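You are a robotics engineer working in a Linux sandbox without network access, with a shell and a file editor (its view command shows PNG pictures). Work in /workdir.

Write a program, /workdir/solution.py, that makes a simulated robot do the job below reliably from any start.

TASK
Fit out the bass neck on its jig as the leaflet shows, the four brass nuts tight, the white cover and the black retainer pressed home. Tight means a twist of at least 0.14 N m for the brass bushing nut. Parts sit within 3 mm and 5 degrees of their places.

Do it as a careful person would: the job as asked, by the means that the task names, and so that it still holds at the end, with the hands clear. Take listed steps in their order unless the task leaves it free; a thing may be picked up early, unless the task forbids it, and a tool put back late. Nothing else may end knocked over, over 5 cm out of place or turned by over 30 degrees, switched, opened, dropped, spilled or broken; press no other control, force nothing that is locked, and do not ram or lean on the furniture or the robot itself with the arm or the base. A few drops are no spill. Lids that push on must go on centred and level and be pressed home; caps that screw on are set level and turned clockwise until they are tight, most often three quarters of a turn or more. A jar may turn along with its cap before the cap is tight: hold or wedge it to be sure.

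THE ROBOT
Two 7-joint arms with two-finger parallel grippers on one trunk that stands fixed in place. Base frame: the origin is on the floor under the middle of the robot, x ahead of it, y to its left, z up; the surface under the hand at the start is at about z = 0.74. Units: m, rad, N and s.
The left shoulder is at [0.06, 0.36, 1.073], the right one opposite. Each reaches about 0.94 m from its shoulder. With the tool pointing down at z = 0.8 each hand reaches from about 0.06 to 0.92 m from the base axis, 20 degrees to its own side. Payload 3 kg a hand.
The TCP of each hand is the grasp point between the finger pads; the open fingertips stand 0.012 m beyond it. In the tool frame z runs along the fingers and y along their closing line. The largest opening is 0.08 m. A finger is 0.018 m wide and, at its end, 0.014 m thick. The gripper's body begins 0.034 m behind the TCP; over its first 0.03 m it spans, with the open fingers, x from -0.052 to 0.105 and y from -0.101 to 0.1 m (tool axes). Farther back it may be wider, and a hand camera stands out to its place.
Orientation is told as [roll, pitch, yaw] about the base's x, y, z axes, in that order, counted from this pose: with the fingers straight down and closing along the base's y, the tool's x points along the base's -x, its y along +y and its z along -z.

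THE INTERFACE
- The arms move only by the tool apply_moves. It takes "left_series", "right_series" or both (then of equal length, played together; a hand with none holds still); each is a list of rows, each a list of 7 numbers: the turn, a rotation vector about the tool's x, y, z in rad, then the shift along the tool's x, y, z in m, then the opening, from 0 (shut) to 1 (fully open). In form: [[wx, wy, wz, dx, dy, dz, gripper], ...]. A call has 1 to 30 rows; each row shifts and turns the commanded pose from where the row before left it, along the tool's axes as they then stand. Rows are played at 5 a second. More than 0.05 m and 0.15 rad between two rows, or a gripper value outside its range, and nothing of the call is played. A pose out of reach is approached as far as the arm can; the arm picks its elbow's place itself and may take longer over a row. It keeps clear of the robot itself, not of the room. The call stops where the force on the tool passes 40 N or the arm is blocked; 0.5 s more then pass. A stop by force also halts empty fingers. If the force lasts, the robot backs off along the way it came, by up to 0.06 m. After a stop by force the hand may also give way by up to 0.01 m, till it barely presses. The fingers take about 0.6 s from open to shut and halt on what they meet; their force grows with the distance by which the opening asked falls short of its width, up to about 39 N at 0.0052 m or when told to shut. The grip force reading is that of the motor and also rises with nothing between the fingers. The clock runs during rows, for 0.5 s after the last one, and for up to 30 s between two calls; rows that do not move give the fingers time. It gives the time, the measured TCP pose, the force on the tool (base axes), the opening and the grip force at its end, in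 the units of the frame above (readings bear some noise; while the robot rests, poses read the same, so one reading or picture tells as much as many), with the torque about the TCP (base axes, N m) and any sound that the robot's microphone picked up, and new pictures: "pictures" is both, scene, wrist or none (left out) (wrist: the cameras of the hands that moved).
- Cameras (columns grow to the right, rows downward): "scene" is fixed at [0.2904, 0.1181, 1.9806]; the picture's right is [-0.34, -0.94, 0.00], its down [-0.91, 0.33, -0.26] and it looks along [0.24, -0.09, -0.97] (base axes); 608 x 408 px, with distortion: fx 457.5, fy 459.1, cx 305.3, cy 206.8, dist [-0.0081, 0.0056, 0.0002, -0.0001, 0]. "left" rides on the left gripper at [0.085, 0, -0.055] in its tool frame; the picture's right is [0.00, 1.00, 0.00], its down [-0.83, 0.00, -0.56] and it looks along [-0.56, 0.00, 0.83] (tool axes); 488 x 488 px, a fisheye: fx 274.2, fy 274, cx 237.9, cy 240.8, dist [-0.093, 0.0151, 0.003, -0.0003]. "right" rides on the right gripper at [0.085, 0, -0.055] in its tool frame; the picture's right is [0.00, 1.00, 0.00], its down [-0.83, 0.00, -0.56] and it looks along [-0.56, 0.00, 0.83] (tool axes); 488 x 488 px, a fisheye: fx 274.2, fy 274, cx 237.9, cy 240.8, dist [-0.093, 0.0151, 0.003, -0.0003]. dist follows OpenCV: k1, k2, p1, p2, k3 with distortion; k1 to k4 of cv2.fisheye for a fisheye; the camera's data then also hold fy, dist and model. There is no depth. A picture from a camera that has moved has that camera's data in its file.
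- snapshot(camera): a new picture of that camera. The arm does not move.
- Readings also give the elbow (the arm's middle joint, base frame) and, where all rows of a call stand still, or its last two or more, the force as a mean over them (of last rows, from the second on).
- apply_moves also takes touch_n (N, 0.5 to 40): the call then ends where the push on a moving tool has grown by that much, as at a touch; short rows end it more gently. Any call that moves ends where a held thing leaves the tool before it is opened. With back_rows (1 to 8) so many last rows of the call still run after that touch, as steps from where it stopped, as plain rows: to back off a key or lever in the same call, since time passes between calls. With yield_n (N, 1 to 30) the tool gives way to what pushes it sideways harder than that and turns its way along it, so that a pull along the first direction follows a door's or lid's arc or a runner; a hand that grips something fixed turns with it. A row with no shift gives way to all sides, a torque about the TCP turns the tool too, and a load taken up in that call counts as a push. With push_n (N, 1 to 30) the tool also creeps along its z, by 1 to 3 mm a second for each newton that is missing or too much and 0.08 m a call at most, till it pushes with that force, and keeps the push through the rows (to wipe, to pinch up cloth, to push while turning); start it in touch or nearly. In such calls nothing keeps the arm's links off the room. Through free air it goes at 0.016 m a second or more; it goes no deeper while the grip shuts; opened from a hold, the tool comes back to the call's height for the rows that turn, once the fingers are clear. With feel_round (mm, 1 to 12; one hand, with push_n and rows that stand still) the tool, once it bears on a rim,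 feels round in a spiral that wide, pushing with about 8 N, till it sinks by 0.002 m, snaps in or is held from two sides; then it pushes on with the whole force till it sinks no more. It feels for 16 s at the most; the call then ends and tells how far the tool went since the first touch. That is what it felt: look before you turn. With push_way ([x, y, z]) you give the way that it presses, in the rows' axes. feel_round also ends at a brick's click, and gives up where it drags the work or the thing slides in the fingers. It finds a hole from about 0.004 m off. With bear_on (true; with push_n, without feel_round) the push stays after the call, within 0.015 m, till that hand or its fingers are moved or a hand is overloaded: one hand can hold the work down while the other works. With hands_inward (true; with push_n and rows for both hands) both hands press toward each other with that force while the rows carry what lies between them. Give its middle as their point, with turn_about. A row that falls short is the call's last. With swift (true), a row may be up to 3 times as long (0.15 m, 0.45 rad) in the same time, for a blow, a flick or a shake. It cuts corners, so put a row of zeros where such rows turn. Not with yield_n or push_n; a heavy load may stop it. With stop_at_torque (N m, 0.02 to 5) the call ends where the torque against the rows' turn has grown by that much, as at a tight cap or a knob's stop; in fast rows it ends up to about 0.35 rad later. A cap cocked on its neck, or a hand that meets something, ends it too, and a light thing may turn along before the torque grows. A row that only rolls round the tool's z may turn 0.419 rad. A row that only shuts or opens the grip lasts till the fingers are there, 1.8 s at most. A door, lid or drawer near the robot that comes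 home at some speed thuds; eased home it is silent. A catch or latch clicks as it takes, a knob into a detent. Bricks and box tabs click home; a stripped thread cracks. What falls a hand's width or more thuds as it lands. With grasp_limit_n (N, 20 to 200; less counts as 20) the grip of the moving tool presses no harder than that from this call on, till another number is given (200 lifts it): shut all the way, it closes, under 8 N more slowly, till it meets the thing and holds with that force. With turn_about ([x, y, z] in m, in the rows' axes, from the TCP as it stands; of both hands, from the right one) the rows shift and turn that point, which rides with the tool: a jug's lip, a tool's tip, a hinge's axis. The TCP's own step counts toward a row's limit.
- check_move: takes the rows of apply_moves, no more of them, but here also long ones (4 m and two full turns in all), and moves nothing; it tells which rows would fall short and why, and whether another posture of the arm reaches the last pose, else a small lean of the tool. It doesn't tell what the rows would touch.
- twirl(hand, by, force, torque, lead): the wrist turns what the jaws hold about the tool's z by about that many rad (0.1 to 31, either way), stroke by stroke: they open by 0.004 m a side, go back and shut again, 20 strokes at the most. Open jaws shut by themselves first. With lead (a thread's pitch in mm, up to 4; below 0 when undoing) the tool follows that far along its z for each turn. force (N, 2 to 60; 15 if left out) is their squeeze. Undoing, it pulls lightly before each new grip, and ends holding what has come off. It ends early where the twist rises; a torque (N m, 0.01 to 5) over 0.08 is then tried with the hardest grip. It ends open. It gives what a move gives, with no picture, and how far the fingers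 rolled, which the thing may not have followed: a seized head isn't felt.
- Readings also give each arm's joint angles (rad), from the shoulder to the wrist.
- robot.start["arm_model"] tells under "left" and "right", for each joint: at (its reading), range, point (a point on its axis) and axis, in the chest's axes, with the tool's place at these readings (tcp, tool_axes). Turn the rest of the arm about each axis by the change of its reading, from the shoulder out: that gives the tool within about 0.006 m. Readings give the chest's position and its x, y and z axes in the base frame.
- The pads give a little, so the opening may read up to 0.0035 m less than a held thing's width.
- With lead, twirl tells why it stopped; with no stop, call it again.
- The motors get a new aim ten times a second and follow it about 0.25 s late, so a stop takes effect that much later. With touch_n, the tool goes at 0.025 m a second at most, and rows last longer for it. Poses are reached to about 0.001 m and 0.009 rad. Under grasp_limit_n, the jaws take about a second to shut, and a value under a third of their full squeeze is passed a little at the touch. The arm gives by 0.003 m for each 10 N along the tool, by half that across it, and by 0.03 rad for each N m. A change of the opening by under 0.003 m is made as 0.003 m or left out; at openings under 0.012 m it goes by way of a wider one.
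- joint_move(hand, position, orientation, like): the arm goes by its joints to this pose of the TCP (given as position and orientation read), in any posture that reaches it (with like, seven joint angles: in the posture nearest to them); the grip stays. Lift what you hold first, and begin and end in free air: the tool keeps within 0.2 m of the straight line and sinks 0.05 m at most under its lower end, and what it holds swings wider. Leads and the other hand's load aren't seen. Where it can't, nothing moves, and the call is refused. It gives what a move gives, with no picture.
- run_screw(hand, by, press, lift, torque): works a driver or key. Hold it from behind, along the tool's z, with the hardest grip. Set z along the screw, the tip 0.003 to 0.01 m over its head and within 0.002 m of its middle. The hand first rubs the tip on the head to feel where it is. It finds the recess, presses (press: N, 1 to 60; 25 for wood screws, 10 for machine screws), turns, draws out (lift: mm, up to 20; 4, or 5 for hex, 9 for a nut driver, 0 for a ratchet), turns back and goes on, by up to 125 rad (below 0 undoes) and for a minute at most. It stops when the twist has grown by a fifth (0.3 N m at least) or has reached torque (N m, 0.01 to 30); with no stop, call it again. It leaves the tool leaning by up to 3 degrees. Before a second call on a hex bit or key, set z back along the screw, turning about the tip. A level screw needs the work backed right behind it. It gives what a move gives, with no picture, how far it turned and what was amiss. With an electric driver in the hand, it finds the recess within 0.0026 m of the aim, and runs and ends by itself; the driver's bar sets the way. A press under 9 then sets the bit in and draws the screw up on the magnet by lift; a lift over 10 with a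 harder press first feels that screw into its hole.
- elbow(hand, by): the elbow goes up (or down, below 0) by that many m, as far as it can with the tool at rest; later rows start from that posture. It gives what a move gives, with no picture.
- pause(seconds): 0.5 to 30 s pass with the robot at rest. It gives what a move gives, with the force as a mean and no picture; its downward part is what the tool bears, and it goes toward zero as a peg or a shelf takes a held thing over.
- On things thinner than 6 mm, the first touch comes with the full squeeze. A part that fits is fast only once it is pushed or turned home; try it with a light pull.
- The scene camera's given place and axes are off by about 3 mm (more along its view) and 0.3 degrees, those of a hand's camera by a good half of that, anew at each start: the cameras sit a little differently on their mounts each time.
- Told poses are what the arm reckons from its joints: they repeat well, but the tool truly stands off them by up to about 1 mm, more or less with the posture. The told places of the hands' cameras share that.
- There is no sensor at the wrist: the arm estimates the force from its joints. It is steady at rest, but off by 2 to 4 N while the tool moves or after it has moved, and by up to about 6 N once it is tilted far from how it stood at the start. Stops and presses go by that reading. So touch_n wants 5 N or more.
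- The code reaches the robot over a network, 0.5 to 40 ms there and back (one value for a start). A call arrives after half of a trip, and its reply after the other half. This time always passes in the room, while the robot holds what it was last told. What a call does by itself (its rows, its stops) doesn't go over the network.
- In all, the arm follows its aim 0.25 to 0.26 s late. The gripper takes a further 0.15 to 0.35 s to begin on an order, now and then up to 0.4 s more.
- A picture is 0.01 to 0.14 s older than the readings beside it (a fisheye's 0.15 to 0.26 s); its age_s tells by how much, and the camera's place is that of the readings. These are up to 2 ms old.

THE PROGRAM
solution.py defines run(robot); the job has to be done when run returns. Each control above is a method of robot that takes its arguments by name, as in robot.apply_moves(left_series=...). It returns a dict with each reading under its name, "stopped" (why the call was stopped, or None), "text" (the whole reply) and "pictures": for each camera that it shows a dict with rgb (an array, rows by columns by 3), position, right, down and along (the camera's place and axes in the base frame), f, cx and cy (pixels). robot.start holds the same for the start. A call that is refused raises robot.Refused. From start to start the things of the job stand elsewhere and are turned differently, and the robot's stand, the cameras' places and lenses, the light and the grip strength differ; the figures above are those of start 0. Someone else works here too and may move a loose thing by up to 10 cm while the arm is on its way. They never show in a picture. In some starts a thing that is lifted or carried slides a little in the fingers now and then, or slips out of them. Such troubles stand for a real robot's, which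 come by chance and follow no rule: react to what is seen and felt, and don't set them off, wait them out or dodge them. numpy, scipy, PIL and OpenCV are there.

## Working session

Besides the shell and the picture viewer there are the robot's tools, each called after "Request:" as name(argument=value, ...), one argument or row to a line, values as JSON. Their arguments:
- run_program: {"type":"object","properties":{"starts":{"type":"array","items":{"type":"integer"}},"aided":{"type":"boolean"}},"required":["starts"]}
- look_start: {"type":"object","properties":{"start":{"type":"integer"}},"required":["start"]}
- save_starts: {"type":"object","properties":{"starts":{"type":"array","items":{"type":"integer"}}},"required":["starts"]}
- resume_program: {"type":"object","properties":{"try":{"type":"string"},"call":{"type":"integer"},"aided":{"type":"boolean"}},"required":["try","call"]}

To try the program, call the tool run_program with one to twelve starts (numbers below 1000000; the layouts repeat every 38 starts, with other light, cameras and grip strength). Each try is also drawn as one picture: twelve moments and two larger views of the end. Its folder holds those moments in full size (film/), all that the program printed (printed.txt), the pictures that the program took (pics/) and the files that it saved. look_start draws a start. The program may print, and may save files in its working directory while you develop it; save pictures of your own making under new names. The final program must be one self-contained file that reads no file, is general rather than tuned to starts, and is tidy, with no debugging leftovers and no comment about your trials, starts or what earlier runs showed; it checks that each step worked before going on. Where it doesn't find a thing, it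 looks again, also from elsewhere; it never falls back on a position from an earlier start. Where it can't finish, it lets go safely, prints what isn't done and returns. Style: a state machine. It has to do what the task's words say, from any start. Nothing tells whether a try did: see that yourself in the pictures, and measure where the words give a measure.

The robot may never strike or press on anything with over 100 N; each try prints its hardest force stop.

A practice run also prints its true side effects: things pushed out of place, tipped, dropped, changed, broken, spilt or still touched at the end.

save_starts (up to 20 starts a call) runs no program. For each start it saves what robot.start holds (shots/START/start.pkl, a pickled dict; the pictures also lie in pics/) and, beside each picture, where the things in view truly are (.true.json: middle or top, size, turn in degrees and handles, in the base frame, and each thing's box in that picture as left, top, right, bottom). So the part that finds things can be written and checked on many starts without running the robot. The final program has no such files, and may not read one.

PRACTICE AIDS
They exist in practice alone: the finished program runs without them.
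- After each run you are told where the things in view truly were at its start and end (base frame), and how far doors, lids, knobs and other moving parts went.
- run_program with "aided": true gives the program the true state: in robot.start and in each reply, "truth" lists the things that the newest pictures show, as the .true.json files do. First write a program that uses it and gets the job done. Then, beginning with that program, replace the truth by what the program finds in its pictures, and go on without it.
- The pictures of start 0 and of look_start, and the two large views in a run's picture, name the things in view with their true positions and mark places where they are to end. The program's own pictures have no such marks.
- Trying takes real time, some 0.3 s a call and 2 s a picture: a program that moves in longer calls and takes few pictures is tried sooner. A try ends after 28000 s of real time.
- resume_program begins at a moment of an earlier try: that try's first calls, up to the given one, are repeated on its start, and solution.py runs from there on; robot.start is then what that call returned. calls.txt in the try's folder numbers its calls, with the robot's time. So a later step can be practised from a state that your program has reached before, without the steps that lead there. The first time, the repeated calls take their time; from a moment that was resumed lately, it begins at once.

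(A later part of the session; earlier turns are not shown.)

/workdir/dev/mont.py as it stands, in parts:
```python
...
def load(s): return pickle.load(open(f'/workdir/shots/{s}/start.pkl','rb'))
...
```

```bash
cd /workdir; cat > dev/tr.py <<'E'
import json,collections
def truth(s):
    best=None
    for c in ('scene','left','right'):
        t=json.load(open(f'/workdir/shots/{s}/pics/000_{c}.true.json'))['things']
        if best is None or len(t)>len(best): best=t
    return best
if __name__=='__main__':
  for n in ('bass neck','bone string nut','truss rod cover','round string retainer'):
    print(n)
    for s in range(40):
        for t in truth(s):
            if t['name']==n: print(' ',s,t['centre'],t['yaw'],t['tilt'],t['foot_top_z'],[k for k in t if k not in('name','centre','size','yaw','tilt','foot_top_z','box')], len(truth(s)))
E
python3 dev/tr.py
```

```text
bass neck
  0 [0.479, 0.312, 0.753] -92.0 0 [0.74, 0.766] [] 16
  1 [0.494, 0.391, 0.753] -91.0 0 [0.74, 0.766] [] 16
  2 [0.408, 0.263, 0.753] -90.0 0 [0.74, 0.766] [] 16
  3 [0.524, 0.213, 0.753] -87.0 0 [0.74, 0.766] [] 16
  4 [0.439, 0.282, 0.753] -88.0 0 [0.74, 0.766] [] 16
  5 [0.385, 0.314, 0.753] -93.0 0 [0.74, 0.766] [] 16
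  6 [0.375, 0.227, 0.753] -89.0 0 [0.74, 0.766] [] 16
  7 [0.46, 0.326, 0.753] -96.0 0 [0.74, 0.766] [] 16
  8 [0.456, 0.257, 0.753] -86.0 0 [0.74, 0.766] [] 16
  9 [0.518, 0.256, 0.753] -91.0 0 [0.74, 0.766] [] 16
  10 [0.504, 0.343, 0.753] -92.0 0 [0.74, 0.766] [] 16
  11 [0.477, 0.306, 0.753] -91.0 0 [0.74, 0.766] [] 16
  12 [0.463, 0.321, 0.753] -91.0 0 [0.74, 0.766] [] 16
  13 [0.402, 0.295, 0.753] -88.0 0 [0.74, 0.766] [] 16
  14 [0.426, 0.36, 0.753] -90.0 0 [0.74, 0.766] [] 16
  15 [0.456, 0.392, 0.753] -91.0 0 [0.74, 0.766] [] 16
  16 [0.387, 0.324, 0.753] -90.0 0 [0.74, 0.766] [] 16
  17 [0.376, 0.35, 0.753] -88.0 0 [0.74, 0.766] [] 16
  18 [0.482, 0.398, 0.753] -91.0 0 [0.74, 0.766] [] 16
  19 [0.578, 0.232, 0.753] -89.0 0 [0.74, 0.766] [] 16
  20 [0.462, 0.257, 0.753] -90.0 0 [0.74, 0.766] [] 16
  21 [0.446, 0.349, 0.753] -91.0 0 [0.74, 0.766] [] 16
  22 [0.473, 0.329, 0.753] -90.0 0 [0.74, 0.766] [] 16
  23 [0.48, 0.354, 0.753] -91.0 0 [0.74, 0.766] [] 16
  24 [0.569, 0.295, 0.753] -87.0 0 [0.74, 0.766] [] 16
  25 [0.545, 0.231, 0.753] -91.0 0 [0.74, 0.766] [] 16
  26 [0.533, 0.231, 0.753] -94.0 0 [0.74, 0.766] [] 16
  27 [0.346, 0.47, 0.753] -95.0 0 [0.74, 0.766] [] 16
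  28 [0.38, 0.302, 0.753] -90.0 0 [0.74, 0.766] [] 16
  29 [0.411, 0.405, 0.753] -89.0 0 [0.74, 0.766] [] 16
  30 [0.36, 0.311, 0.753] -89.0 0 [0.74, 0.766] [] 16
  31 [0.525, 0.362, 0.753] -93.0 0 [0.74, 0.766] [] 16
  32 [0.519, 0.334, 0.753] -87.0 0 [0.74, 0.766] [] 16
  33 [0.531, 0.432, 0.753] -88.0 0 [0.74, 0.766] [] 16
  34 [0.371, 0.233, 0.753] -88.0 0 [0.74, 0.766] [] 16
  35 [0.523, 0.307, 0.753] -87.0 0 [0.74, 0.766] [] 16
  36 [0.397, 0.241, 0.753] -90.0 0 [0.74, 0.766] [] 16
  37 [0.453, 0.377, 0.753] -89.0 0 [0.74, 0.766] [] 16
  38 [0.479, 0.312, 0.753] -92.0 0 [0.74, 0.766] [] 16
  39 [0.494, 0.391, 0.753] -91.0 0 [0.74, 0.766] [] 16
bone string nut
  0 [0.787, -0.286, 0.75] -128.0 14 [0.74, 0.76] [] 16
  1 [0.572, -0.288, 0.746] -96.0 0 [0.74, 0.751] [] 16
  2 [0.793, -0.352, 0.746] 163.0 0 [0.74, 0.751] [] 16
  3 [0.599, -0.472, 0.746] 143.0 0 [0.74, 0.751] [] 16
  4 [0.408, -0.318, 0.746] -158.0 0 [0.74, 0.751] [] 16
  5 [0.616, -0.047, 0.754] -71.0 0 [0.748, 0.759] [] 16
  6 [0.587, -0.345, 0.754] -13.0 0 [0.748, 0.759] [] 16
  7 [0.818, -0.229, 0.746] 142.0 0 [0.74, 0.751] [] 16
  8 [0.729, -0.453, 0.746] 64.0 0 [0.74, 0.751] [] 16
  9 [0.715, -0.183, 0.751] 163.0 15 [0.74, 0.761] [] 16
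  10 [0.731, -0.036, 0.746] -103.0 0 [0.74, 0.751] [] 16
  11 [0.558, -0.082, 0.746] -143.0 0 [0.74, 0.751] [] 16
  12 [0.441, -0.137, 0.746] -76.0 0 [0.74, 0.751] [] 16
  13 [0.663, -0.202, 0.754] 165.0 0 [0.748, 0.759] [] 16
  14 [0.401, -0.273, 0.746] 38.0 0 [0.74, 0.751] [] 16
  15 [0.517, -0.313, 0.746] -178.0 0 [0.74, 0.751] [] 16
  16 [0.609, -0.076, 0.746] -143.0 0 [0.74, 0.751] [] 16
  17 [0.617, -0.232, 0.754] 83.0 0 [0.748, 0.759] [] 16
  18 [0.673, -0.302, 0.75] -151.0 13 [0.74, 0.76] [] 16
  19 [0.64, -0.309, 0.746] 6.0 0 [0.74, 0.751] [] 16
  20 [0.501, -0.221, 0.746] -49.0 0 [0.74, 0.751] [] 16
  21 [0.739, -0.047, 0.746] -68.0 0 [0.74, 0.751] [] 16
  22 [0.503, -0.092, 0.746] 99.0 0 [0.74, 0.751] [] 16
  23 [0.79, -0.118, 0.746] -142.0 0 [0.74, 0.751] [] 16
  24 [0.8, -0.049, 0.746] -161.0 0 [0.74, 0.751] [] 16
  25 [0.549, -0.399, 0.746] -176.0 0 [0.74, 0.751] [] 16
  26 [0.699, -0.476, 0.746] -33.0 0 [0.74, 0.751] [] 16
  27 [0.769, -0.113, 0.746] 104.0 0 [0.74, 0.751] [] 16
  28 [0.698, -0.441, 0.746] -146.0 0 [0.74, 0.751] [] 16
  29 [0.458, -0.292, 0.746] 55.0 0 [0.74, 0.751] [] 16
  30 [0.666, -0.082, 0.754] 90.0 0 [0.748, 0.759] [] 16
  31 [0.524, -0.176, 0.746] 10.0 0 [0.74, 0.751] [] 16
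  32 [0.905, -0.276, 0.746] 116.0 0 [0.74, 0.751] [] 16
  33 [0.54, -0.259, 0.746] -111.0 0 [0.74, 0.751] [] 16
  34 [0.615, -0.196, 0.754] 106.0 0 [0.748, 0.759] [] 16
  35 [0.81, 0.115, 0.746] 19.0 0 [0.74, 0.751] [] 16
  36 [0.707, -0.434, 0.746] 125.0 0 [0.74, 0.751] [] 16
  37 [0.476, -0.235, 0.746] -162.0 0 [0.74, 0.751] [] 16
  38 [0.787, -0.286, 0.75] -128.0 14 [0.74, 0.76] [] 16
  39 [0.572, -0.288, 0.746] -96.0 0 [0.74, 0.751] [] 16
truss rod cover
  0 [0.753, 0.073, 0.745] 38.0 0 [0.74, 0.75] [] 16
  1 [0.514, -0.138, 0.745] 128.0 0 [0.74, 0.75] [] 16
  2 [0.725, 0.009, 0.745] -139.0 0 [0.74, 0.75] [] 16
  3 [0.747, -0.137, 0.745] -62.0 0 [0.74, 0.75] [] 16
  4 [0.658, -0.408, 0.745] -118.0 0 [0.74, 0.75] [] 16
  5 [0.538, -0.02, 0.745] 26.0 0 [0.74, 0.75] [] 16
  6 [0.594, -0.271, 0.753] -178.0 0 [0.748, 0.758] [] 16
  7 [0.535, -0.091, 0.745] -73.0 0 [0.74, 0.75] [] 16
  8 [0.514, -0.217, 0.745] 46.0 0 [0.74, 0.75] [] 16
  9 [0.666, -0.468, 0.745] -43.0 0 [0.74, 0.75] [] 16
  10 [0.575, 0.041, 0.745] -90.0 180 [0.74, 0.75] [] 16
  11 [0.822, -0.374, 0.745] -77.0 0 [0.74, 0.75] [] 16
  12 [0.712, 0.131, 0.745] 27.0 0 [0.74, 0.75] [] 16
  13 [0.441, -0.143, 0.745] 121.0 0 [0.74, 0.75] [] 16
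  14 [0.392, -0.209, 0.745] 171.0 0 [0.74, 0.75] [] 16
  15 [0.677, -0.21, 0.753] 129.0 19 [0.745, 0.761] [] 16
  16 [0.629, -0.167, 0.753] -13.0 0 [0.748, 0.758] [] 16
  17 [0.673, 0.023, 0.745] -34.0 0 [0.74, 0.75] [] 16
  18 [0.473, -0.029, 0.745] -174.0 0 [0.74, 0.75] [] 16
  19 [0.84, -0.179, 0.745] -12.0 180 [0.74, 0.75] [] 16
  20 [0.739, -0.033, 0.745] 118.0 0 [0.74, 0.75] [] 16
  21 [0.885, -0.174, 0.745] 143.0 0 [0.74, 0.75] [] 16
  22 [0.813, -0.284, 0.745] 169.0 0 [0.74, 0.75] [] 16
  23 [0.609, -0.431, 0.745] 3.0 0 [0.74, 0.75] [] 16
  24 [0.704, -0.357, 0.745] 140.0 0 [0.74, 0.75] [] 16
  25 [0.717, -0.173, 0.745] 2.0 31 [0.735, 0.754] [] 16
  26 [0.684, -0.21, 0.753] -72.0 0 [0.748, 0.758] [] 16
  27 [0.619, -0.095, 0.749] -116.0 27 [0.734, 0.763] [] 16
  28 [0.585, -0.337, 0.753] 121.0 0 [0.748, 0.758] [] 16
  29 [0.675, 0.132, 0.745] -171.0 0 [0.74, 0.75] [] 16
  30 [0.612, -0.386, 0.745] -151.0 0 [0.74, 0.75] [] 16
  31 [0.715, -0.377, 0.745] -125.0 0 [0.74, 0.75] [] 16
  32 [0.702, -0.302, 0.753] 0.0 0 [0.748, 0.758] [] 16
  33 [0.748, -0.031, 0.753] -9.0 0 [0.748, 0.758] [] 16
  34 [0.65, -0.097, 0.745] 129.0 0 [0.74, 0.75] [] 16
  35 [0.924, -0.23, 0.745] 177.0 0 [0.74, 0.75] [] 16
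  36 [0.713, -0.326, 0.745] 37.0 0 [0.74, 0.75] [] 16
  37 [0.4, -0.175, 0.745] -76.0 0 [0.74, 0.75] [] 16
  38 [0.753, 0.073, 0.745] 38.0 0 [0.74, 0.75] [] 16
  39 [0.514, -0.138, 0.745] 128.0 0 [0.74, 0.75] [] 16
round string retainer
  0 [0.741, 0.016, 0.75] -149.0 0 [0.74, 0.76] [] 16
  1 [0.551, -0.014, 0.75] 117.0 0 [0.74, 0.76] [] 16
  2 [0.505, -0.243, 0.75] -68.0 0 [0.74, 0.76] [] 16
  3 [0.413, -0.294, 0.75] -158.0 0 [0.74, 0.76] [] 16
  4 [0.708, -0.478, 0.75] -104.0 0 [0.74, 0.76] [] 16
  5 [0.446, -0.197, 0.75] -77.0 0 [0.74, 0.76] [] 16
  6 [0.537, -0.184, 0.75] 54.0 0 [0.74, 0.76] [] 16
  7 [0.525, -0.446, 0.75] -63.0 0 [0.74, 0.76] [] 16
  8 [0.818, -0.352, 0.75] -28.0 0 [0.74, 0.76] [] 16
  9 [0.601, -0.159, 0.75] 121.0 0 [0.74, 0.76] [] 16
  10 [0.791, -0.064, 0.75] 162.0 0 [0.74, 0.76] [] 16
  11 [0.782, -0.041, 0.75] -133.0 0 [0.74, 0.76] [] 16
  12 [0.559, -0.066, 0.746] 66.0 64 [0.732, 0.761] [] 16
  13 [0.494, -0.08, 0.75] 154.0 0 [0.74, 0.76] [] 16
  14 [0.478, -0.233, 0.75] 32.0 0 [0.74, 0.76] [] 16
  15 [0.707, 0.157, 0.75] 21.0 0 [0.74, 0.76] [] 16
  16 [0.389, -0.161, 0.75] -153.0 0 [0.74, 0.76] [] 16
  17 [0.417, -0.307, 0.75] -63.0 0 [0.74, 0.76] [] 16
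  18 [0.719, -0.101, 0.758] 101.0 0 [0.748, 0.768] [] 16
  19 [0.847, -0.087, 0.75] -9.0 0 [0.74, 0.76] [] 16
  20 [0.671, -0.185, 0.754] -29.0 145 [0.738, 0.77] [] 16
  21 [0.664, -0.262, 0.758] 28.0 0 [0.748, 0.768] [] 16
  22 [0.446, -0.077, 0.75] -170.0 0 [0.74, 0.76] [] 16
  23 [0.557, -0.037, 0.75] -178.0 0 [0.74, 0.76] [] 16
  24 [0.813, 0.111, 0.75] 13.0 180 [0.74, 0.76] [] 16
  25 [0.725, -0.411, 0.758] 11.0 0 [0.748, 0.768] [] 16
  26 [0.82, -0.353, 0.75] 38.0 0 [0.74, 0.76] [] 16
  27 [0.528, 0.009, 0.758] -67.0 0 [0.748, 0.768] [] 16
  28 [0.551, -0.424, 0.75] -83.0 0 [0.74, 0.76] [] 16
  29 [0.482, -0.041, 0.75] -50.0 0 [0.74, 0.76] [] 16
  30 [0.469, -0.174, 0.75] -102.0 0 [0.74, 0.76] [] 16
  31 [0.876, -0.189, 0.75] 158.0 0 [0.74, 0.76] [] 16
  32 [0.784, 0.063, 0.75] -132.0 0 [0.74, 0.76] [] 16
  33 [0.825, -0.085, 0.758] 154.0 0 [0.748, 0.768] [] 16
  34 [0.416, -0.192, 0.75] -97.0 0 [0.74, 0.76] [] 16
  35 [0.783, -0.364, 0.758] -74.0 0 [0.748, 0.769] [] 16
  36 [0.486, 0.007, 0.75] 111.0 0 [0.74, 0.76] [] 16
  37 [0.685, 0.095, 0.75] 7.0 0 [0.74, 0.76] [] 16
  38 [0.741, 0.016, 0.75] -149.0 0 [0.74, 0.76] [] 16
  39 [0.551, -0.014, 0.75] 117.0 0 [0.74, 0.76] [] 16
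```

```bash
cd /workdir; python3 - <<'E'
import sys; sys.path.insert(0,'dev')
from tr import truth
for s in range(38):
    T=truth(s)
    print(s,'MH',[(t['centre'][0],t['centre'][1],t['centre'][2],int(t['yaw']),t['tilt']) for t in T if t['name']=='machine head'])
for s in range(38):
    T=truth(s)
    print(s,'N',[(t['centre'][0],t['centre'][1],t['centre'][2],t['tilt']) for t in T if t['name']=='brass bushing nut'])
for s in range(38):
    T=truth(s)
    W=[t for t in T if t['name']=='headstock washer']
    print(s,'W',W[0]['centre'],W[-1]['centre'],[(int(t['yaw']),t['tilt']) for t in W])
E
```

```text
0 MH [(0.501, -0.208, 0.767, -87, 0), (0.472, -0.301, 0.767, -86, 0), (0.5, -0.118, 0.767, 25, 0), (0.538, -0.465, 0.767, -166, 0)]
1 MH [(0.446, -0.379, 0.767, 128, 0), (0.585, -0.342, 0.767, 117, 0), (0.468, -0.198, 0.767, 79, 0), (0.473, -0.281, 0.767, -89, 0)]
2 MH [(0.51, -0.335, 0.767, 176, 0), (0.419, -0.17, 0.767, 26, 0), (0.417, -0.466, 0.767, -157, 0), (0.433, -0.283, 0.767, 155, 0)]
3 MH [(0.463, -0.238, 0.767, 167, 0), (0.666, -0.523, 0.767, 160, 0), (0.494, -0.368, 0.767, -100, 0), (0.512, -0.5, 0.767, 119, 0)]
4 MH [(0.393, -0.156, 0.767, -45, 0), (0.458, -0.235, 0.767, -107, 0), (0.48, -0.296, 0.767, -85, 0), (0.419, -0.444, 0.767, -118, 0)]
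5 MH [(0.322, -0.201, 0.767, -168, 0), (0.339, -0.314, 0.767, -174, 0), (0.418, -0.264, 0.767, -33, 0), (0.376, -0.17, 0.767, -173, 0)]
6 MH [(0.408, -0.197, 0.767, 67, 0), (0.363, -0.296, 0.767, -66, 0), (0.474, -0.464, 0.767, 122, 0), (0.397, -0.39, 0.767, 170, 0)]
7 MH [(0.455, -0.222, 0.767, 21, 0), (0.392, -0.187, 0.767, 174, 0), (0.391, -0.36, 0.767, 26, 0), (0.48, -0.367, 0.767, -118, 0)]
8 MH [(0.424, -0.22, 0.767, 79, 0), (0.437, -0.341, 0.767, 80, 0), (0.408, -0.278, 0.767, -102, 0), (0.511, -0.349, 0.767, -11, 0)]
9 MH [(0.611, -0.084, 0.767, -5, 0), (0.601, -0.228, 0.767, 176, 0), (0.542, -0.471, 0.767, -130, 0), (0.562, -0.354, 0.767, -87, 0)]
10 MH [(0.768, 0.03, 0.767, -131, 0), (0.474, -0.261, 0.767, 142, 0), (0.437, -0.139, 0.767, 170, 0), (0.667, -0.359, 0.767, -90, 0)]
11 MH [(0.537, -0.159, 0.767, 178, 0), (0.493, -0.42, 0.767, 133, 0), (0.498, -0.295, 0.767, 139, 0), (0.714, -0.468, 0.767, 88, 0)]
12 MH [(0.428, -0.094, 0.767, -90, 0), (0.444, -0.182, 0.767, -96, 0), (0.415, -0.398, 0.767, 75, 0), (0.581, -0.424, 0.767, 136, 0)]
13 MH [(0.372, -0.182, 0.767, 31, 0), (0.362, -0.471, 0.767, 100, 0), (0.353, -0.26, 0.767, 103, 0), (0.415, -0.35, 0.767, -121, 0)]
14 MH [(0.509, 0.059, 0.767, 179, 0), (0.485, -0.081, 0.767, -81, 0), (0.548, -0.416, 0.767, 24, 0), (0.457, -0.399, 0.767, -132, 0)]
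15 MH [(0.427, -0.03, 0.767, 60, 0), (0.459, -0.308, 0.767, 149, 0), (0.491, -0.115, 0.767, -142, 0), (0.44, -0.212, 0.767, -160, 0)]
16 MH [(0.478, 0.138, 0.767, -153, 0), (0.381, -0.393, 0.767, -33, 0), (0.44, -0.122, 0.767, 14, 0), (0.335, -0.154, 0.767, -12, 0)]
17 MH [(0.345, -0.424, 0.767, 179, 0), (0.436, -0.069, 0.767, 116, 0), (0.383, -0.226, 0.767, 178, 0), (0.433, -0.398, 0.767, -142, 0)]
18 MH [(0.421, -0.236, 0.767, 173, 0), (0.552, -0.101, 0.767, -7, 0), (0.467, -0.123, 0.767, -60, 0), (0.607, -0.337, 0.767, -134, 0)]
19 MH [(0.675, -0.137, 0.767, -150, 0), (0.784, -0.483, 0.767, -72, 0), (0.553, -0.319, 0.767, 92, 0), (0.589, -0.394, 0.767, -118, 0)]
20 MH [(0.764, -0.113, 0.767, -119, 0), (0.577, -0.123, 0.767, -25, 0), (0.543, -0.386, 0.767, -165, 0), (0.455, -0.298, 0.767, -173, 0)]
21 MH [(0.441, -0.103, 0.767, -92, 0), (0.44, -0.196, 0.767, 126, 0), (0.441, -0.289, 0.767, 151, 0), (0.489, -0.381, 0.767, -82, 0)]
22 MH [(0.526, -0.233, 0.767, 116, 0), (0.435, -0.288, 0.767, -42, 0), (0.555, -0.084, 0.767, -179, 0), (0.541, -0.347, 0.767, -84, 0)]
23 MH [(0.516, -0.228, 0.767, -1, 0), (0.511, -0.336, 0.767, -96, 0), (0.433, -0.267, 0.767, 82, 0), (0.46, -0.119, 0.767, 32, 0)]
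24 MH [(0.47, -0.176, 0.767, 176, 0), (0.548, -0.178, 0.767, -82, 0), (0.61, -0.428, 0.767, -104, 0), (0.582, -0.293, 0.767, -13, 0)]
25 MH [(0.461, -0.114, 0.767, 0, 0), (0.522, -0.253, 0.767, -108, 0), (0.559, -0.326, 0.767, -111, 0), (0.656, -0.486, 0.767, 32, 0)]
26 MH [(0.432, -0.105, 0.767, 4, 0), (0.479, -0.497, 0.767, 119, 0), (0.501, -0.196, 0.767, 87, 0), (0.513, -0.407, 0.767, -155, 0)]
27 MH [(0.374, -0.012, 0.767, -31, 0), (0.29, 0.032, 0.767, 116, 0), (0.535, -0.23, 0.767, 13, 0), (0.389, -0.153, 0.767, 84, 0)]
28 MH [(0.405, -0.159, 0.767, 53, 0), (0.415, -0.253, 0.767, -101, 0), (0.395, -0.328, 0.767, 4, 0), (0.416, -0.463, 0.767, 56, 0)]
29 MH [(0.36, -0.017, 0.767, -99, 0), (0.412, -0.165, 0.767, 67, 0), (0.496, -0.342, 0.767, 98, 0), (0.393, -0.272, 0.767, -19, 0)]
30 MH [(0.415, -0.113, 0.767, 95, 0), (0.389, -0.181, 0.767, -88, 0), (0.393, -0.264, 0.767, -55, 0), (0.36, -0.361, 0.767, 150, 0)]
31 MH [(0.529, -0.104, 0.767, -90, 0), (0.632, 0.109, 0.767, -180, 0), (0.501, -0.301, 0.767, -122, 0), (0.575, -0.406, 0.767, -45, 0)]
32 MH [(0.495, -0.249, 0.767, -68, 0), (0.538, -0.162, 0.767, -94, 0), (0.425, -0.184, 0.767, -2, 0), (0.491, -0.395, 0.767, -5, 0)]
33 MH [(0.602, -0.01, 0.767, -4, 0), (0.51, -0.021, 0.767, -51, 0), (0.59, -0.132, 0.767, -171, 0), (0.518, -0.168, 0.767, -179, 0)]
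34 MH [(0.393, -0.283, 0.767, 5, 0), (0.374, -0.477, 0.767, 75, 0), (0.775, -0.364, 0.767, -99, 0), (0.53, -0.507, 0.767, -166, 0)]
35 MH [(0.523, -0.22, 0.767, -64, 0), (0.657, -0.421, 0.767, 25, 0), (0.535, -0.135, 0.767, -156, 0), (0.56, -0.344, 0.767, -85, 0)]
36 MH [(0.387, -0.174, 0.767, -102, 0), (0.403, -0.275, 0.767, 25, 0), (0.347, -0.449, 0.767, -142, 0), (0.511, -0.441, 0.767, -11, 0)]
37 MH [(0.455, -0.088, 0.767, 166, 0), (0.696, -0.281, 0.767, -150, 0), (0.521, -0.334, 0.767, 74, 0), (0.599, -0.267, 0.767, -162, 0)]
0 N [(0.425, -0.097, 0.744, 0), (0.49, -0.345, 0.744, 0), (0.565, -0.137, 0.744, 0), (0.71, -0.13, 0.744, 0)]
1 N [(0.822, -0.157, 0.744, 0), (0.812, -0.281, 0.744, 0), (0.567, -0.199, 0.744, 0), (0.446, -0.028, 0.744, 0)]
2 N [(0.751, -0.199, 0.744, 0), (0.514, -0.026, 0.744, 0), (0.719, -0.324, 0.75, 41), (0.668, -0.297, 0.752, 0)]
3 N [(0.417, -0.114, 0.744, 0), (0.764, -0.316, 0.75, 42), (0.552, -0.432, 0.744, 0), (0.5, -0.426, 0.744, 0)]
4 N [(0.545, -0.047, 0.744, 0), (0.602, -0.38, 0.744, 0), (0.692, -0.013, 0.744, 0), (0.484, -0.17, 0.744, 0)]
5 N [(0.48, 0.152, 0.744, 0), (0.458, -0.127, 0.744, 0), (0.505, -0.383, 0.744, 0), (0.657, -0.302, 0.744, 0)]
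6 N [(0.55, -0.444, 0.744, 0), (0.696, -0.264, 0.744, 0), (0.73, -0.461, 0.744, 0), (0.466, -0.026, 0.744, 0)]
7 N [(0.516, -0.146, 0.744, 0), (0.464, -0.088, 0.744, 0), (0.438, -0.292, 0.744, 0), (0.611, -0.473, 0.744, 0)]
8 N [(0.522, -0.154, 0.744, 0), (0.721, -0.062, 0.744, 0), (0.679, -0.135, 0.752, 0), (0.52, -0.428, 0.744, 0)]
9 N [(0.731, -0.403, 0.752, 0), (0.758, -0.504, 0.744, 0), (0.833, -0.008, 0.744, 0), (0.51, -0.24, 0.744, 0)]
10 N [(0.547, -0.166, 0.744, 0), (0.51, -0.081, 0.744, 0), (0.852, -0.196, 0.744, 0), (0.442, -0.062, 0.744, 0)]
11 N [(0.559, -0.034, 0.744, 0), (0.436, -0.297, 0.744, 0), (0.737, -0.296, 0.752, 0), (0.795, 0.055, 0.744, 0)]
12 N [(0.501, -0.336, 0.744, 0), (0.834, -0.207, 0.744, 0), (0.474, -0.276, 0.744, 0), (0.754, -0.223, 0.744, 0)]
13 N [(0.661, -0.412, 0.744, 0), (0.438, -0.198, 0.744, 0), (0.681, -0.093, 0.744, 0), (0.316, -0.398, 0.744, 0)]
14 N [(0.72, -0.194, 0.749, 36), (0.768, -0.232, 0.744, 0), (0.403, -0.049, 0.744, 0), (0.49, -0.174, 0.744, 0)]
15 N [(0.785, -0.211, 0.744, 0), (0.565, -0.359, 0.744, 0), (0.746, -0.004, 0.744, 0), (0.51, -0.017, 0.744, 0)]
16 N [(0.313, -0.015, 0.744, 0), (0.814, -0.288, 0.744, 0), (0.578, -0.265, 0.752, 0), (0.388, -0.227, 0.744, 0)]
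17 N [(0.612, -0.415, 0.744, 0), (0.702, -0.192, 0.744, 0), (0.492, 0.101, 0.744, 0), (0.695, -0.102, 0.744, 0)]
18 N [(0.559, 0.066, 0.744, 0), (0.573, 0.163, 0.744, 0), (0.554, -0.2, 0.744, 0), (0.76, 0.122, 0.744, 0)]
19 N [(0.665, 0.061, 0.744, 0), (0.929, -0.343, 0.744, 0), (0.685, -0.478, 0.744, 0), (0.593, -0.497, 0.744, 0)]
20 N [(0.706, -0.239, 0.752, 0), (0.463, -0.457, 0.744, 0), (0.629, -0.458, 0.744, 0), (0.479, -0.165, 0.744, 0)]
21 N [(0.52, 0.105, 0.744, 0), (0.537, 0.224, 0.744, 0), (0.749, 0.009, 0.744, 0), (0.506, -0.062, 0.744, 0)]
22 N [(0.553, 0.097, 0.744, 0), (0.544, -0.162, 0.744, 0), (0.73, -0.332, 0.744, 0), (0.781, -0.364, 0.744, 0)]
23 N [(0.571, 0.077, 0.744, 0), (0.607, -0.381, 0.744, 0), (0.829, -0.233, 0.744, 0), (0.551, -0.155, 0.744, 0)]
24 N [(0.834, 0.002, 0.744, 0), (0.792, -0.169, 0.752, 0), (0.591, -0.372, 0.744, 0), (0.526, -0.279, 0.744, 0)]
25 N [(0.742, -0.296, 0.752, 0), (0.568, -0.497, 0.744, 0), (0.801, -0.046, 0.744, 0), (0.89, -0.435, 0.744, 0)]
26 N [(0.702, -0.414, 0.752, 0), (0.51, -0.305, 0.744, 0), (0.756, -0.2, 0.752, 0), (0.903, -0.408, 0.744, 0)]
27 N [(0.338, -0.082, 0.744, 0), (0.469, -0.224, 0.744, 0), (0.517, -0.152, 0.752, 0), (0.281, -0.07, 0.744, 0)]
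28 N [(0.667, 0.013, 0.744, 0), (0.721, -0.138, 0.744, 0), (0.73, -0.228, 0.744, 0), (0.433, -0.399, 0.744, 0)]
29 N [(0.348, -0.109, 0.744, 0), (0.795, -0.145, 0.744, 0), (0.715, -0.208, 0.744, 0), (0.601, -0.11, 0.752, 0)]
30 N [(0.504, -0.4, 0.744, 0), (0.676, 0.023, 0.744, 0), (0.317, -0.11, 0.744, 0), (0.461, 0.097, 0.744, 0)]
31 N [(0.521, -0.054, 0.744, 0), (0.727, -0.319, 0.75, 42), (0.611, -0.174, 0.744, 0), (0.881, -0.24, 0.744, 0)]
32 N [(0.661, -0.086, 0.748, 25), (0.417, 0.08, 0.744, 0), (0.684, -0.187, 0.752, 0), (0.693, -0.373, 0.744, 0)]
33 N [(0.619, -0.266, 0.744, 0), (0.624, 0.099, 0.744, 0), (0.671, -0.296, 0.744, 0), (0.524, -0.093, 0.744, 0)]
34 N [(0.462, 0.056, 0.744, 0), (0.457, -0.109, 0.744, 0), (0.777, -0.301, 0.744, 0), (0.439, -0.416, 0.744, 0)]
35 N [(0.882, -0.348, 0.744, 0), (0.6, -0.162, 0.744, 0), (0.875, -0.222, 0.744, 0), (0.858, -0.388, 0.744, 0)]
36 N [(0.312, -0.096, 0.744, 0), (0.782, -0.251, 0.744, 0), (0.57, -0.216, 0.752, 0), (0.633, -0.143, 0.752, 0)]
37 N [(0.882, -0.154, 0.744, 0), (0.631, -0.028, 0.752, 0), (0.528, -0.184, 0.744, 0), (0.691, 0.009, 0.752, 0)]
0 W [0.646, -0.203, 0.757] [0.614, -0.356, 0.757] [(-102, 0), (-102, 0), (-102, 0), (-102, 0)]
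1 W [0.625, -0.077, 0.757] [0.625, -0.233, 0.757] [(-90, 0), (-90, 0), (-90, 0), (-90, 0)]
2 W [0.575, -0.177, 0.757] [0.575, -0.333, 0.757] [(-90, 0), (-90, 0), (-90, 0), (-90, 0)]
3 W [0.625, -0.215, 0.757] [0.618, -0.37, 0.757] [(-93, 0), (-93, 0), (-93, 0), (-93, 0)]
4 W [0.575, -0.177, 0.757] [0.575, -0.333, 0.757] [(-90, 0), (-90, 0), (-90, 0), (-90, 0)]
5 W [0.525, -0.077, 0.757] [0.525, -0.233, 0.757] [(-90, 0), (-90, 0), (-90, 0), (-90, 0)]
6 W [0.525, -0.227, 0.757] [0.525, -0.383, 0.757] [(-90, 0), (-90, 0), (-90, 0), (-90, 0)]
7 W [0.58, -0.193, 0.757] [0.593, -0.349, 0.757] [(-85, 0), (-85, 0), (-85, 0), (-85, 0)]
8 W [0.595, -0.155, 0.757] [0.597, -0.311, 0.757] [(-89, 0), (-89, 0), (-89, 0), (-89, 0)]
9 W [0.675, -0.227, 0.757] [0.675, -0.383, 0.757] [(-90, 0), (-90, 0), (-90, 0), (-90, 0)]
10 W [0.625, -0.077, 0.757] [0.625, -0.233, 0.757] [(-90, 0), (-90, 0), (-90, 0), (-90, 0)]
11 W [0.612, -0.192, 0.757] [0.62, -0.348, 0.757] [(-87, 0), (-87, 0), (-87, 0), (-87, 0)]
12 W [0.575, -0.127, 0.757] [0.575, -0.283, 0.757] [(-90, 0), (-90, 0), (-90, 0), (-90, 0)]
13 W [0.525, -0.177, 0.757] [0.525, -0.333, 0.757] [(-90, 0), (-90, 0), (-90, 0), (-90, 0)]
14 W [0.575, -0.127, 0.757] [0.575, -0.283, 0.757] [(-90, 0), (-90, 0), (-90, 0), (-90, 0)]
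15 W [0.575, -0.077, 0.757] [0.575, -0.233, 0.757] [(-90, 0), (-90, 0), (-90, 0), (-90, 0)]
16 W [0.525, -0.127, 0.757] [0.525, -0.283, 0.757] [(-90, 0), (-90, 0), (-90, 0), (-90, 0)]
17 W [0.525, -0.127, 0.757] [0.525, -0.283, 0.757] [(-90, 0), (-90, 0), (-90, 0), (-90, 0)]
18 W [0.656, -0.097, 0.757] [0.678, -0.251, 0.757] [(-82, 0), (-82, 0), (-82, 0), (-82, 0)]
19 W [0.725, -0.227, 0.757] [0.725, -0.383, 0.757] [(-90, 0), (-90, 0), (-90, 0), (-90, 0)]
20 W [0.625, -0.227, 0.757] [0.625, -0.383, 0.757] [(-90, 0), (-90, 0), (-90, 0), (-90, 0)]
21 W [0.575, -0.077, 0.757] [0.575, -0.233, 0.757] [(-90, 0), (-90, 0), (-90, 0), (-90, 0)]
22 W [0.625, -0.077, 0.757] [0.625, -0.233, 0.757] [(-90, 0), (-90, 0), (-90, 0), (-90, 0)]
23 W [0.625, -0.127, 0.757] [0.625, -0.283, 0.757] [(-90, 0), (-90, 0), (-90, 0), (-90, 0)]
24 W [0.675, -0.127, 0.757] [0.675, -0.283, 0.757] [(-90, 0), (-90, 0), (-90, 0), (-90, 0)]
25 W [0.675, -0.227, 0.757] [0.675, -0.383, 0.757] [(-90, 0), (-90, 0), (-90, 0), (-90, 0)]
26 W [0.625, -0.227, 0.757] [0.625, -0.383, 0.757] [(-90, 0), (-90, 0), (-90, 0), (-90, 0)]
27 W [0.475, 0.023, 0.757] [0.475, -0.133, 0.757] [(-90, 0), (-90, 0), (-90, 0), (-90, 0)]
28 W [0.525, -0.177, 0.757] [0.525, -0.333, 0.757] [(-90, 0), (-90, 0), (-90, 0), (-90, 0)]
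29 W [0.525, -0.077, 0.757] [0.525, -0.233, 0.757] [(-90, 0), (-90, 0), (-90, 0), (-90, 0)]
30 W [0.539, -0.106, 0.757] [0.539, -0.262, 0.757] [(-90, 0), (-90, 0), (-90, 0), (-90, 0)]
31 W [0.675, -0.127, 0.757] [0.675, -0.283, 0.757] [(-90, 0), (-90, 0), (-90, 0), (-90, 0)]
32 W [0.625, -0.127, 0.757] [0.625, -0.283, 0.757] [(-90, 0), (-90, 0), (-90, 0), (-90, 0)]
33 W [0.691, -0.046, 0.757] [0.682, -0.202, 0.757] [(-94, 0), (-94, 0), (-94, 0), (-94, 0)]
34 W [0.525, -0.227, 0.757] [0.525, -0.383, 0.757] [(-90, 0), (-90, 0), (-90, 0), (-90, 0)]
35 W [0.675, -0.177, 0.757] [0.675, -0.333, 0.757] [(-90, 0), (-90, 0), (-90, 0), (-90, 0)]
36 W [0.5, -0.183, 0.757] [0.518, -0.338, 0.757] [(-83, 0), (-83, 0), (-83, 0), (-83, 0)]
37 W [0.587, -0.014, 0.757] [0.578, -0.17, 0.757] [(-93, 0), (-93, 0), (-93, 0), (-93, 0)]
```

```bash
cd /workdir; cat > dev/xlib.py <<'E'
import math, pickle, time
import numpy as np, cv2
from scipy.spatial.transform import Rotation as Rot
R0=np.diag([-1.,1.,-1.])
def rz(a): return Rot.from_rotvec([0,0,a]).as_matrix()
def ry(a): return Rot.from_rotvec([0,a,0]).as_matrix()
def rx(a): return Rot.from_rotvec([a,0,0]).as_matrix()
def ori2R(o): return Rot.from_euler('xyz',o).as_matrix()@R0
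def R2ori(R): return Rot.from_matrix(R@R0.T).as_euler('xyz')
def down(yaw=0,pitch=0,roll=0): return rz(yaw)@ry(pitch)@rx(roll)@R0
class X:
    def __init__(s,robot):
        s.r=robot; s.last=robot.start; s.g={h:min(1,robot.start[h+'_width']/0.08) for h in('left','right')}; s.n=0; s.log=[]
    def pose(s,h): return np.array(s.last[h+'_position']),ori2R(s.last[h+'_orientation'])
    def rows(s,h,p,R,g=None,step=0.04,astep=0.14,frm=None):
        p0,Ra=frm or s.pose(h)
        g=s.g[h] if g is None else g
        rv=Rot.from_matrix(Ra.T@R).as_rotvec()
        n=max(1,int(math.ceil(max(np.linalg.norm(p-p0)/step,np.linalg.norm(rv)/astep))))
        out=[];Rc=Ra
        for i in range(n):
            out.append([*map(float,rv/n),*map(float,Rc.T@((p-p0)/n)),float(g)])
            Rc=Rc@Rot.from_rotvec(rv/n).as_matrix()
        return out
    def play(s,h,rows,**k):
        k.setdefault('pictures','none')
        for i in range(0,len(rows),30):
            s.last=s.r.apply_moves(**{h+'_series':rows[i:i+30]},**k)
            s.g[h]=rows[i:i+30][-1][6]
            if s.last['stopped']: print('STOP',s.last['stopped']); break
        return s.last
    def go(s,h,p,R=None,g=None,step=0.04,astep=0.14,**k):
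        p=np.array(p,float); R=s.pose(h)[1] if R is None else R
        r=s.play(h,s.rows(h,p,R,g,step,astep),**k)
        q,Q=s.pose(h)
        print(h,'go',p.round(4),'err mm',((q-p)*1e3).round(1),'deg',np.degrees(Rot.from_matrix(Q@R.T).as_rotvec()).round(2),'F',r[h+'_force'],'w',r[h+'_width'],'t',r['t'])
        return r
    def grip(s,h,g,**k):
        r=s.play(h,[[0,0,0,0,0,0,g]],**k); print('grip',g,r[h+'_width'],r[h+'_grasp_force']); return r
    def snap(s,cam,tag=''):
        r=s.r.snapshot(camera=cam); s.n+=1
        d=dict(r['pictures'][cam]); d['truth']=r.get('truth'); d['reading']={k:v for k,v in r.items() if k not in('pictures','truth')}
        pickle.dump(d,open(f'snap_{s.n:03d}_{cam}{tag}.pkl','wb'))
        return r
    def camgo(s,h,target,dist,yaw=0,pitch=0,**k):
        """camera looks at target from dist"""
        R=down(yaw,pitch); al=R@np.array([-.562,0,.827])
        c=np.array(target)-al*dist
        return s.go(h,c-R@np.array([.085,0,-.055]),R,**k)
def ray(c,uv):
    uv=np.atleast_2d(np.array(uv,float)); K=np.array([[c['f'],0,c['cx']],[0,c['fy'],c['cy']],[0,0,1]])
    if c['model']=='fisheye': n=cv2.fisheye.undistortPoints(uv[:,None],K,np.array(c['dist'],float))[:,0]
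    else: n=cv2.undistortPoints(uv[:,None],K,np.array(c['dist'],float))[:,0]
    return n[:,:1]*c['right']+n[:,1:]*c['down']+c['along']
def onz(c,uv,z):
    d=ray(c,uv); return c['position']+d*((z-c['position'][2])/d[:,2:])
def proj(c,P):
    P=np.array(P,float); q=(P-c['position'])@np.array([c['right'],c['down'],c['along']]).T
    if c['model']=='fisheye':
        r=np.hypot(q[...,0],q[...,1])+1e-12; t=np.arctan2(r,q[...,2]); k=c['dist']; t2=t*t
        s=t*(1+t2*(k[0]+t2*(k[1]+t2*(k[2]+t2*k[3]))))/r
        x,y=q[...,0]*s,q[...,1]*s
    else:
        a,b=q[...,0]/q[...,2],q[...,1]/q[...,2]; k=c['dist']; r2=a*a+b*b; s=1+k[0]*r2+k[1]*r2*r2+k[4]*r2**3
        x=a*s+2*k[2]*a*b+k[3]*(r2+2*a*a); y=b*s+k[2]*(r2+2*b*b)+2*k[3]*a*b
    return np.stack([x*c['f']+c['cx'],y*c['fy']+c['cy']],-1)
E
python3 - <<'E'
import sys; sys.path.insert(0,'/workdir/dev')
from xlib import *
d=pickle.load(open('/workdir/shots/0/start.pkl','rb'));c=d['pictures']['scene']
print('leaflet',onz(c,[(193,146),(335,112)],.74))
print('jig',onz(c,[(88,233),(102,274),(328,152),(341,191)],.75))
print('green',onz(c,[(286,165),(325,155),(334,182)],.77))
print('board',onz(c,[(351,124),(426,114),(436,168),(359,178)],.748))
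print('table',onz(c,[(25,130),(79,366),(415,8),(513,210)],.74))
E
```

```text
leaflet [[ 0.8842332   0.25020215  0.74      ]
 [ 0.84403301 -0.17685418  0.74      ]]
jig [[ 0.73254432  0.59231464  0.75      ]
 [ 0.6100164   0.58223605  0.75      ]
 [ 0.72907965 -0.11067614  0.75      ]
 [ 0.60739282 -0.1037562   0.75      ]]
green [[ 0.72580762  0.01759873  0.77      ]
 [ 0.71639556 -0.09580375  0.77      ]
 [ 0.63316786 -0.09124282  0.77      ]]
board [[ 0.78859721 -0.20531368  0.748     ]
 [ 0.74296963 -0.42509971  0.748     ]
 [ 0.57914163 -0.38374828  0.748     ]
 [ 0.62629664 -0.16594055  0.748     ]]
table [[ 1.10206901  0.70135277  0.74      ]
 [ 0.40276177  0.69685295  0.74      ]
 [ 1.09479179 -0.54509623  0.74      ]
 [ 0.3935694  -0.53934854  0.74      ]]
```

```bash
cd /workdir; cat > dev/e1.py <<'E'
def run(robot):
    x=X(robot)
    print(robot.start.keys())
    a=np.array([0.884,0.25,0.74]); b=np.array([0.844,-0.177,0.74])
    u=(b-a)/np.linalg.norm(b-a); nrm=np.array([-u[1],u[0],0]); yaw=math.atan2(nrm[1],nrm[0])
    up=nrm*math.sin(0.42)+np.array([0,0,1])*math.cos(0.42)
    x.camgo('left',(a+b)/2+up*0.15,0.36,yaw,-0.6); x.snap('left','_leaf')
    for v in (0.22,0.14,0.07):
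        for w in (0.06,0.16,0.27,0.37):
            if v<0.1 and w in (0.06,0.37): continue
            x.camgo('left',a+u*w+up*(v+0.02),0.15 if v>0.1 else 0.17,yaw,-0.6 if v>0.1 else -0.4); x.snap('left','_leaf')
    x.go('left',[0.6,0.2,1.0],down())
    for t,d,yw,p in (([0.67,-0.04,0.77],0.17,0,0.45),([0.67,-0.04,0.77],0.15,0,0),([0.67,-0.04,0.77],0.15,-1.2,0),([0.67,0.55,0.77],0.2,0,0.45),([0.67,0.55,0.77],0.17,1.2,0),([0.67,0.25,0.77],0.3,0,0.45),([0.47,0.0,0.76],0.17,0,0.45),([0.47,0.07,0.76],0.14,0,0.45),([0.47,0.07,0.76],0.14,0,0),([0.48,0.65,0.76],0.17,0,0),([0.75,0.05,0.75],0.14,0,0.0)):
        x.camgo('left',t,d,yw,p); x.snap('left')
    x.go('left',[0.5,0.4,1.0],down())
    for t,d,yw,p in (([0.68,-0.29,0.75],0.22,0,0.45),([0.63,-0.28,0.755],0.13,0,0),([0.74,-0.29,0.755],0.13,0,0),([0.5,-0.208,0.77],0.15,0,0.45),([0.5,-0.208,0.77],0.15,0,-0.2),([0.5,-0.208,0.77],0.15,1.3,-0.2),([0.49,-0.345,0.76],0.14,0,0)):
        x.camgo('right',t,d,yw,p); x.snap('right')
    x.snap('scene')
E
cat dev/xlib.py dev/e1.py > solution.py
```

```text
(no output)
```

Request:
run_program(
  starts=[0],
  aided=true,
)

```text
start 0: the program ran to its end; ended at 66 s after 61 calls; force stops 0; side effects: none; picture: runs/004_start0/film.png
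truly, at the start (base frame, m): machine head middle [0.501, -0.208, 0.767], turned -87.0 degrees; machine head middle [0.472, -0.301, 0.767], turned -86.0 degrees; machine head middle [0.5, -0.118, 0.767], turned 25.0 degrees; machine head middle [0.538, -0.465, 0.767], turned -166.0 degrees; bass neck middle [0.479, 0.312, 0.753], turned -92.0 degrees; headstock washer middle [0.646, -0.203, 0.757], turned -102.0 degrees; headstock washer middle [0.635, -0.254, 0.757], turned -102.0 degrees; headstock washer middle [0.624, -0.305, 0.757], turned -102.0 degrees; headstock washer middle [0.614, -0.356, 0.757], turned -102.0 degrees; bone string nut middle [0.787, -0.286, 0.75], turned -128.0 degrees; brass bushing nut middle [0.425, -0.097, 0.744], turned 16.0 degrees; brass bushing nut middle [0.49, -0.345, 0.744], turned -77.0 degrees; brass bushing nut middle [0.565, -0.137, 0.744], turned 156.0 degrees; brass bushing nut middle [0.71, -0.13, 0.744], turned 101.0 degrees; truss rod cover middle [0.753, 0.073, 0.745], turned 38.0 degrees; round string retainer middle [0.741, 0.016, 0.75], turned -149.0 degrees
truly, at the end (base frame, m): machine head middle [0.501, -0.208, 0.767], turned -87.0 degrees; machine head middle [0.472, -0.301, 0.767], turned -86.0 degrees; machine head middle [0.5, -0.118, 0.767], turned 25.0 degrees; machine head middle [0.538, -0.465, 0.767], turned -166.0 degrees; bass neck middle [0.479, 0.312, 0.753], turned -92.0 degrees; headstock washer middle [0.646, -0.203, 0.757], turned -102.0 degrees; headstock washer middle [0.635, -0.254, 0.757], turned -102.0 degrees; headstock washer middle [0.624, -0.305, 0.757], turned -102.0 degrees; headstock washer middle [0.614, -0.356, 0.757], turned -102.0 degrees; bone string nut middle [0.787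, -0.286, 0.75], turned -128.0 degrees; brass bushing nut middle [0.425, -0.097, 0.744], turned 16.0 degrees; brass bushing nut middle [0.49, -0.345, 0.744], turned -77.0 degrees; brass bushing nut middle [0.565, -0.137, 0.744], turned 156.0 degrees; brass bushing nut middle [0.71, -0.13, 0.744], turned 101.0 degrees; truss rod cover middle [0.753, 0.073, 0.745], turned 38.0 degrees; round string retainer middle [0.741, 0.016, 0.75], turned -149.0 degrees
.3, -2.9] w 0.08 t 11.8
left go [0.8628 0.0913 0.8969] err mm [-0.1 -0.5 -0.5] deg [-0.08  0.3  -0.08] F [-0.3, -1.5, -1.5] w 0.08 t 14.0
left go [ 0.8525 -0.0182  0.8969] err mm [-1.3  1.1 -0.4] deg [ 0.01  0.06 -0.15] F [-1.3, 0.0, -1.1] w 0.08 t 15.3
left go [0.6 0.2 1. ] err mm [ 0.7 -1.7  0.5] deg [ 0.   -0.17  0.23] F [-0.1, -0.1, -0.4] w 0.08 t 18.8
left go [ 0.6977 -0.04    0.8517] err mm [-10.6  24.7  15.1] deg [ 0.21 -2.81 -0.21] F [0.7, 1.7, 1.6] w 0.08 t 21.4
left go [ 0.6707 -0.04    0.839 ] err mm [0.2 0.5 0.6] deg [-0.23  0.17  0.29] F [0.0, 1.1, 0.1] w 0.08 t 22.7
left go [ 0.6703 -0.0407  0.839 ] err mm [-0.3 -0.3 -0.9] deg [ 0.22 -0.1  -0.4 ] F [0.5, -0.1, -0.8] w 0.08 t 25.1
left go [0.6933 0.55   0.8813] err mm [-1.5  0.8 -1.4] deg [-0.26  0.11  0.3 ] F [0.2, 1.1, -0.2] w 0.08 t 28.7
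left go [0.6662 0.5402 0.8556] err mm [ 0.3  0.  -0.1] deg [-0.17 -0.12  0.23] F [-0.4, 1.3, -0.5] w 0.08 t 31.3
left go [0.6787 0.25   0.9802] err mm [-2.3  0.4 -1.5] deg [-0.    0.   -0.52] F [0.6, 1.2, 0.8] w 0.08 t 34.6
left go [0.4977 0.     0.8417] err mm [ 0.6  0.  -1.4] deg [0.26 0.12 0.1 ] F [1.5, 1.9, 0.7] w 0.08 t 37.0
left go [0.5021 0.07   0.812 ] err mm [-0.1  0.2  0.1] deg [0.1  0.23 0.06] F [0.5, 0.7, 0.4] w 0.08 t 38.0
left go [0.4763 0.07   0.8208] err mm [ 0.4  0.  -0.2] deg [-0.23 -0.4   0.23] F [-0.5, 0.6, 0.1] w 0.08 t 39.4
left go [0.4695 0.65   0.8456] err mm [ 3.5 -0.4  2.7] deg [ 0.29 -0.12 -0.17] F [-0.7, 1.7, 0.4] w 0.08 t 43.6
left go [0.7563 0.05   0.8108] err mm [-2.8  0.  -1. ] deg [-0.11  0.29 -0.46] F [-1.0, 0.4, -0.1] w 0.08 t 48.3
left go [0.5 0.4 1. ] err mm [-1.  -2.  -0.3] deg [-0.23  0.23  0.  ] F [0.8, -0.2, -1.1] w 0.08 t 51.2
right go [ 0.7004 -0.29    0.8811] err mm [-0.9 -0.2  0.7] deg [ 0.21 -0.17 -0.21] F [1.5, 0.3, 0.3] w 0.08 t 53.9
right go [ 0.6419 -0.28    0.8075] err mm [ 0.8  0.  -0.7] deg [-0.29  0.11  0.17] F [1.9, 1.9, 1.0] w 0.08 t 56.0
right go [ 0.7519 -0.29    0.8075] err mm [-0.5  0.3 -0.1] deg [0.23 0.29 0.29] F [0.5, 0.6, -0.1] w 0.08 t 57.2
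right go [ 0.5307 -0.208   0.8319] err mm [ 1.2  1.2 -0.9] deg [-0.26 -0.29 -0.45] F [1.3, 1.3, -0.5] w 0.08 t 59.0
right go [ 0.487  -0.208   0.8378] err mm [-0.5  0.6  0.1] deg [-0.   -0.06 -0.11] F [1.8, -0.7, 0.4] w 0.08 t 60.5
right go [ 0.4965 -0.2206  0.8378] err mm [ 0.2 -0.8 -0.2] deg [0.14 0.08 0.65] F [0.4, -0.9, 1.2] w 0.08 t 63.0
right go [ 0.4963 -0.345   0.8208] err mm [-0.8  0.9  0.2] deg [ 0.12  0.11 -0.69] F [0.8, -0.4, 1.1] w 0.08 t 65.6
```

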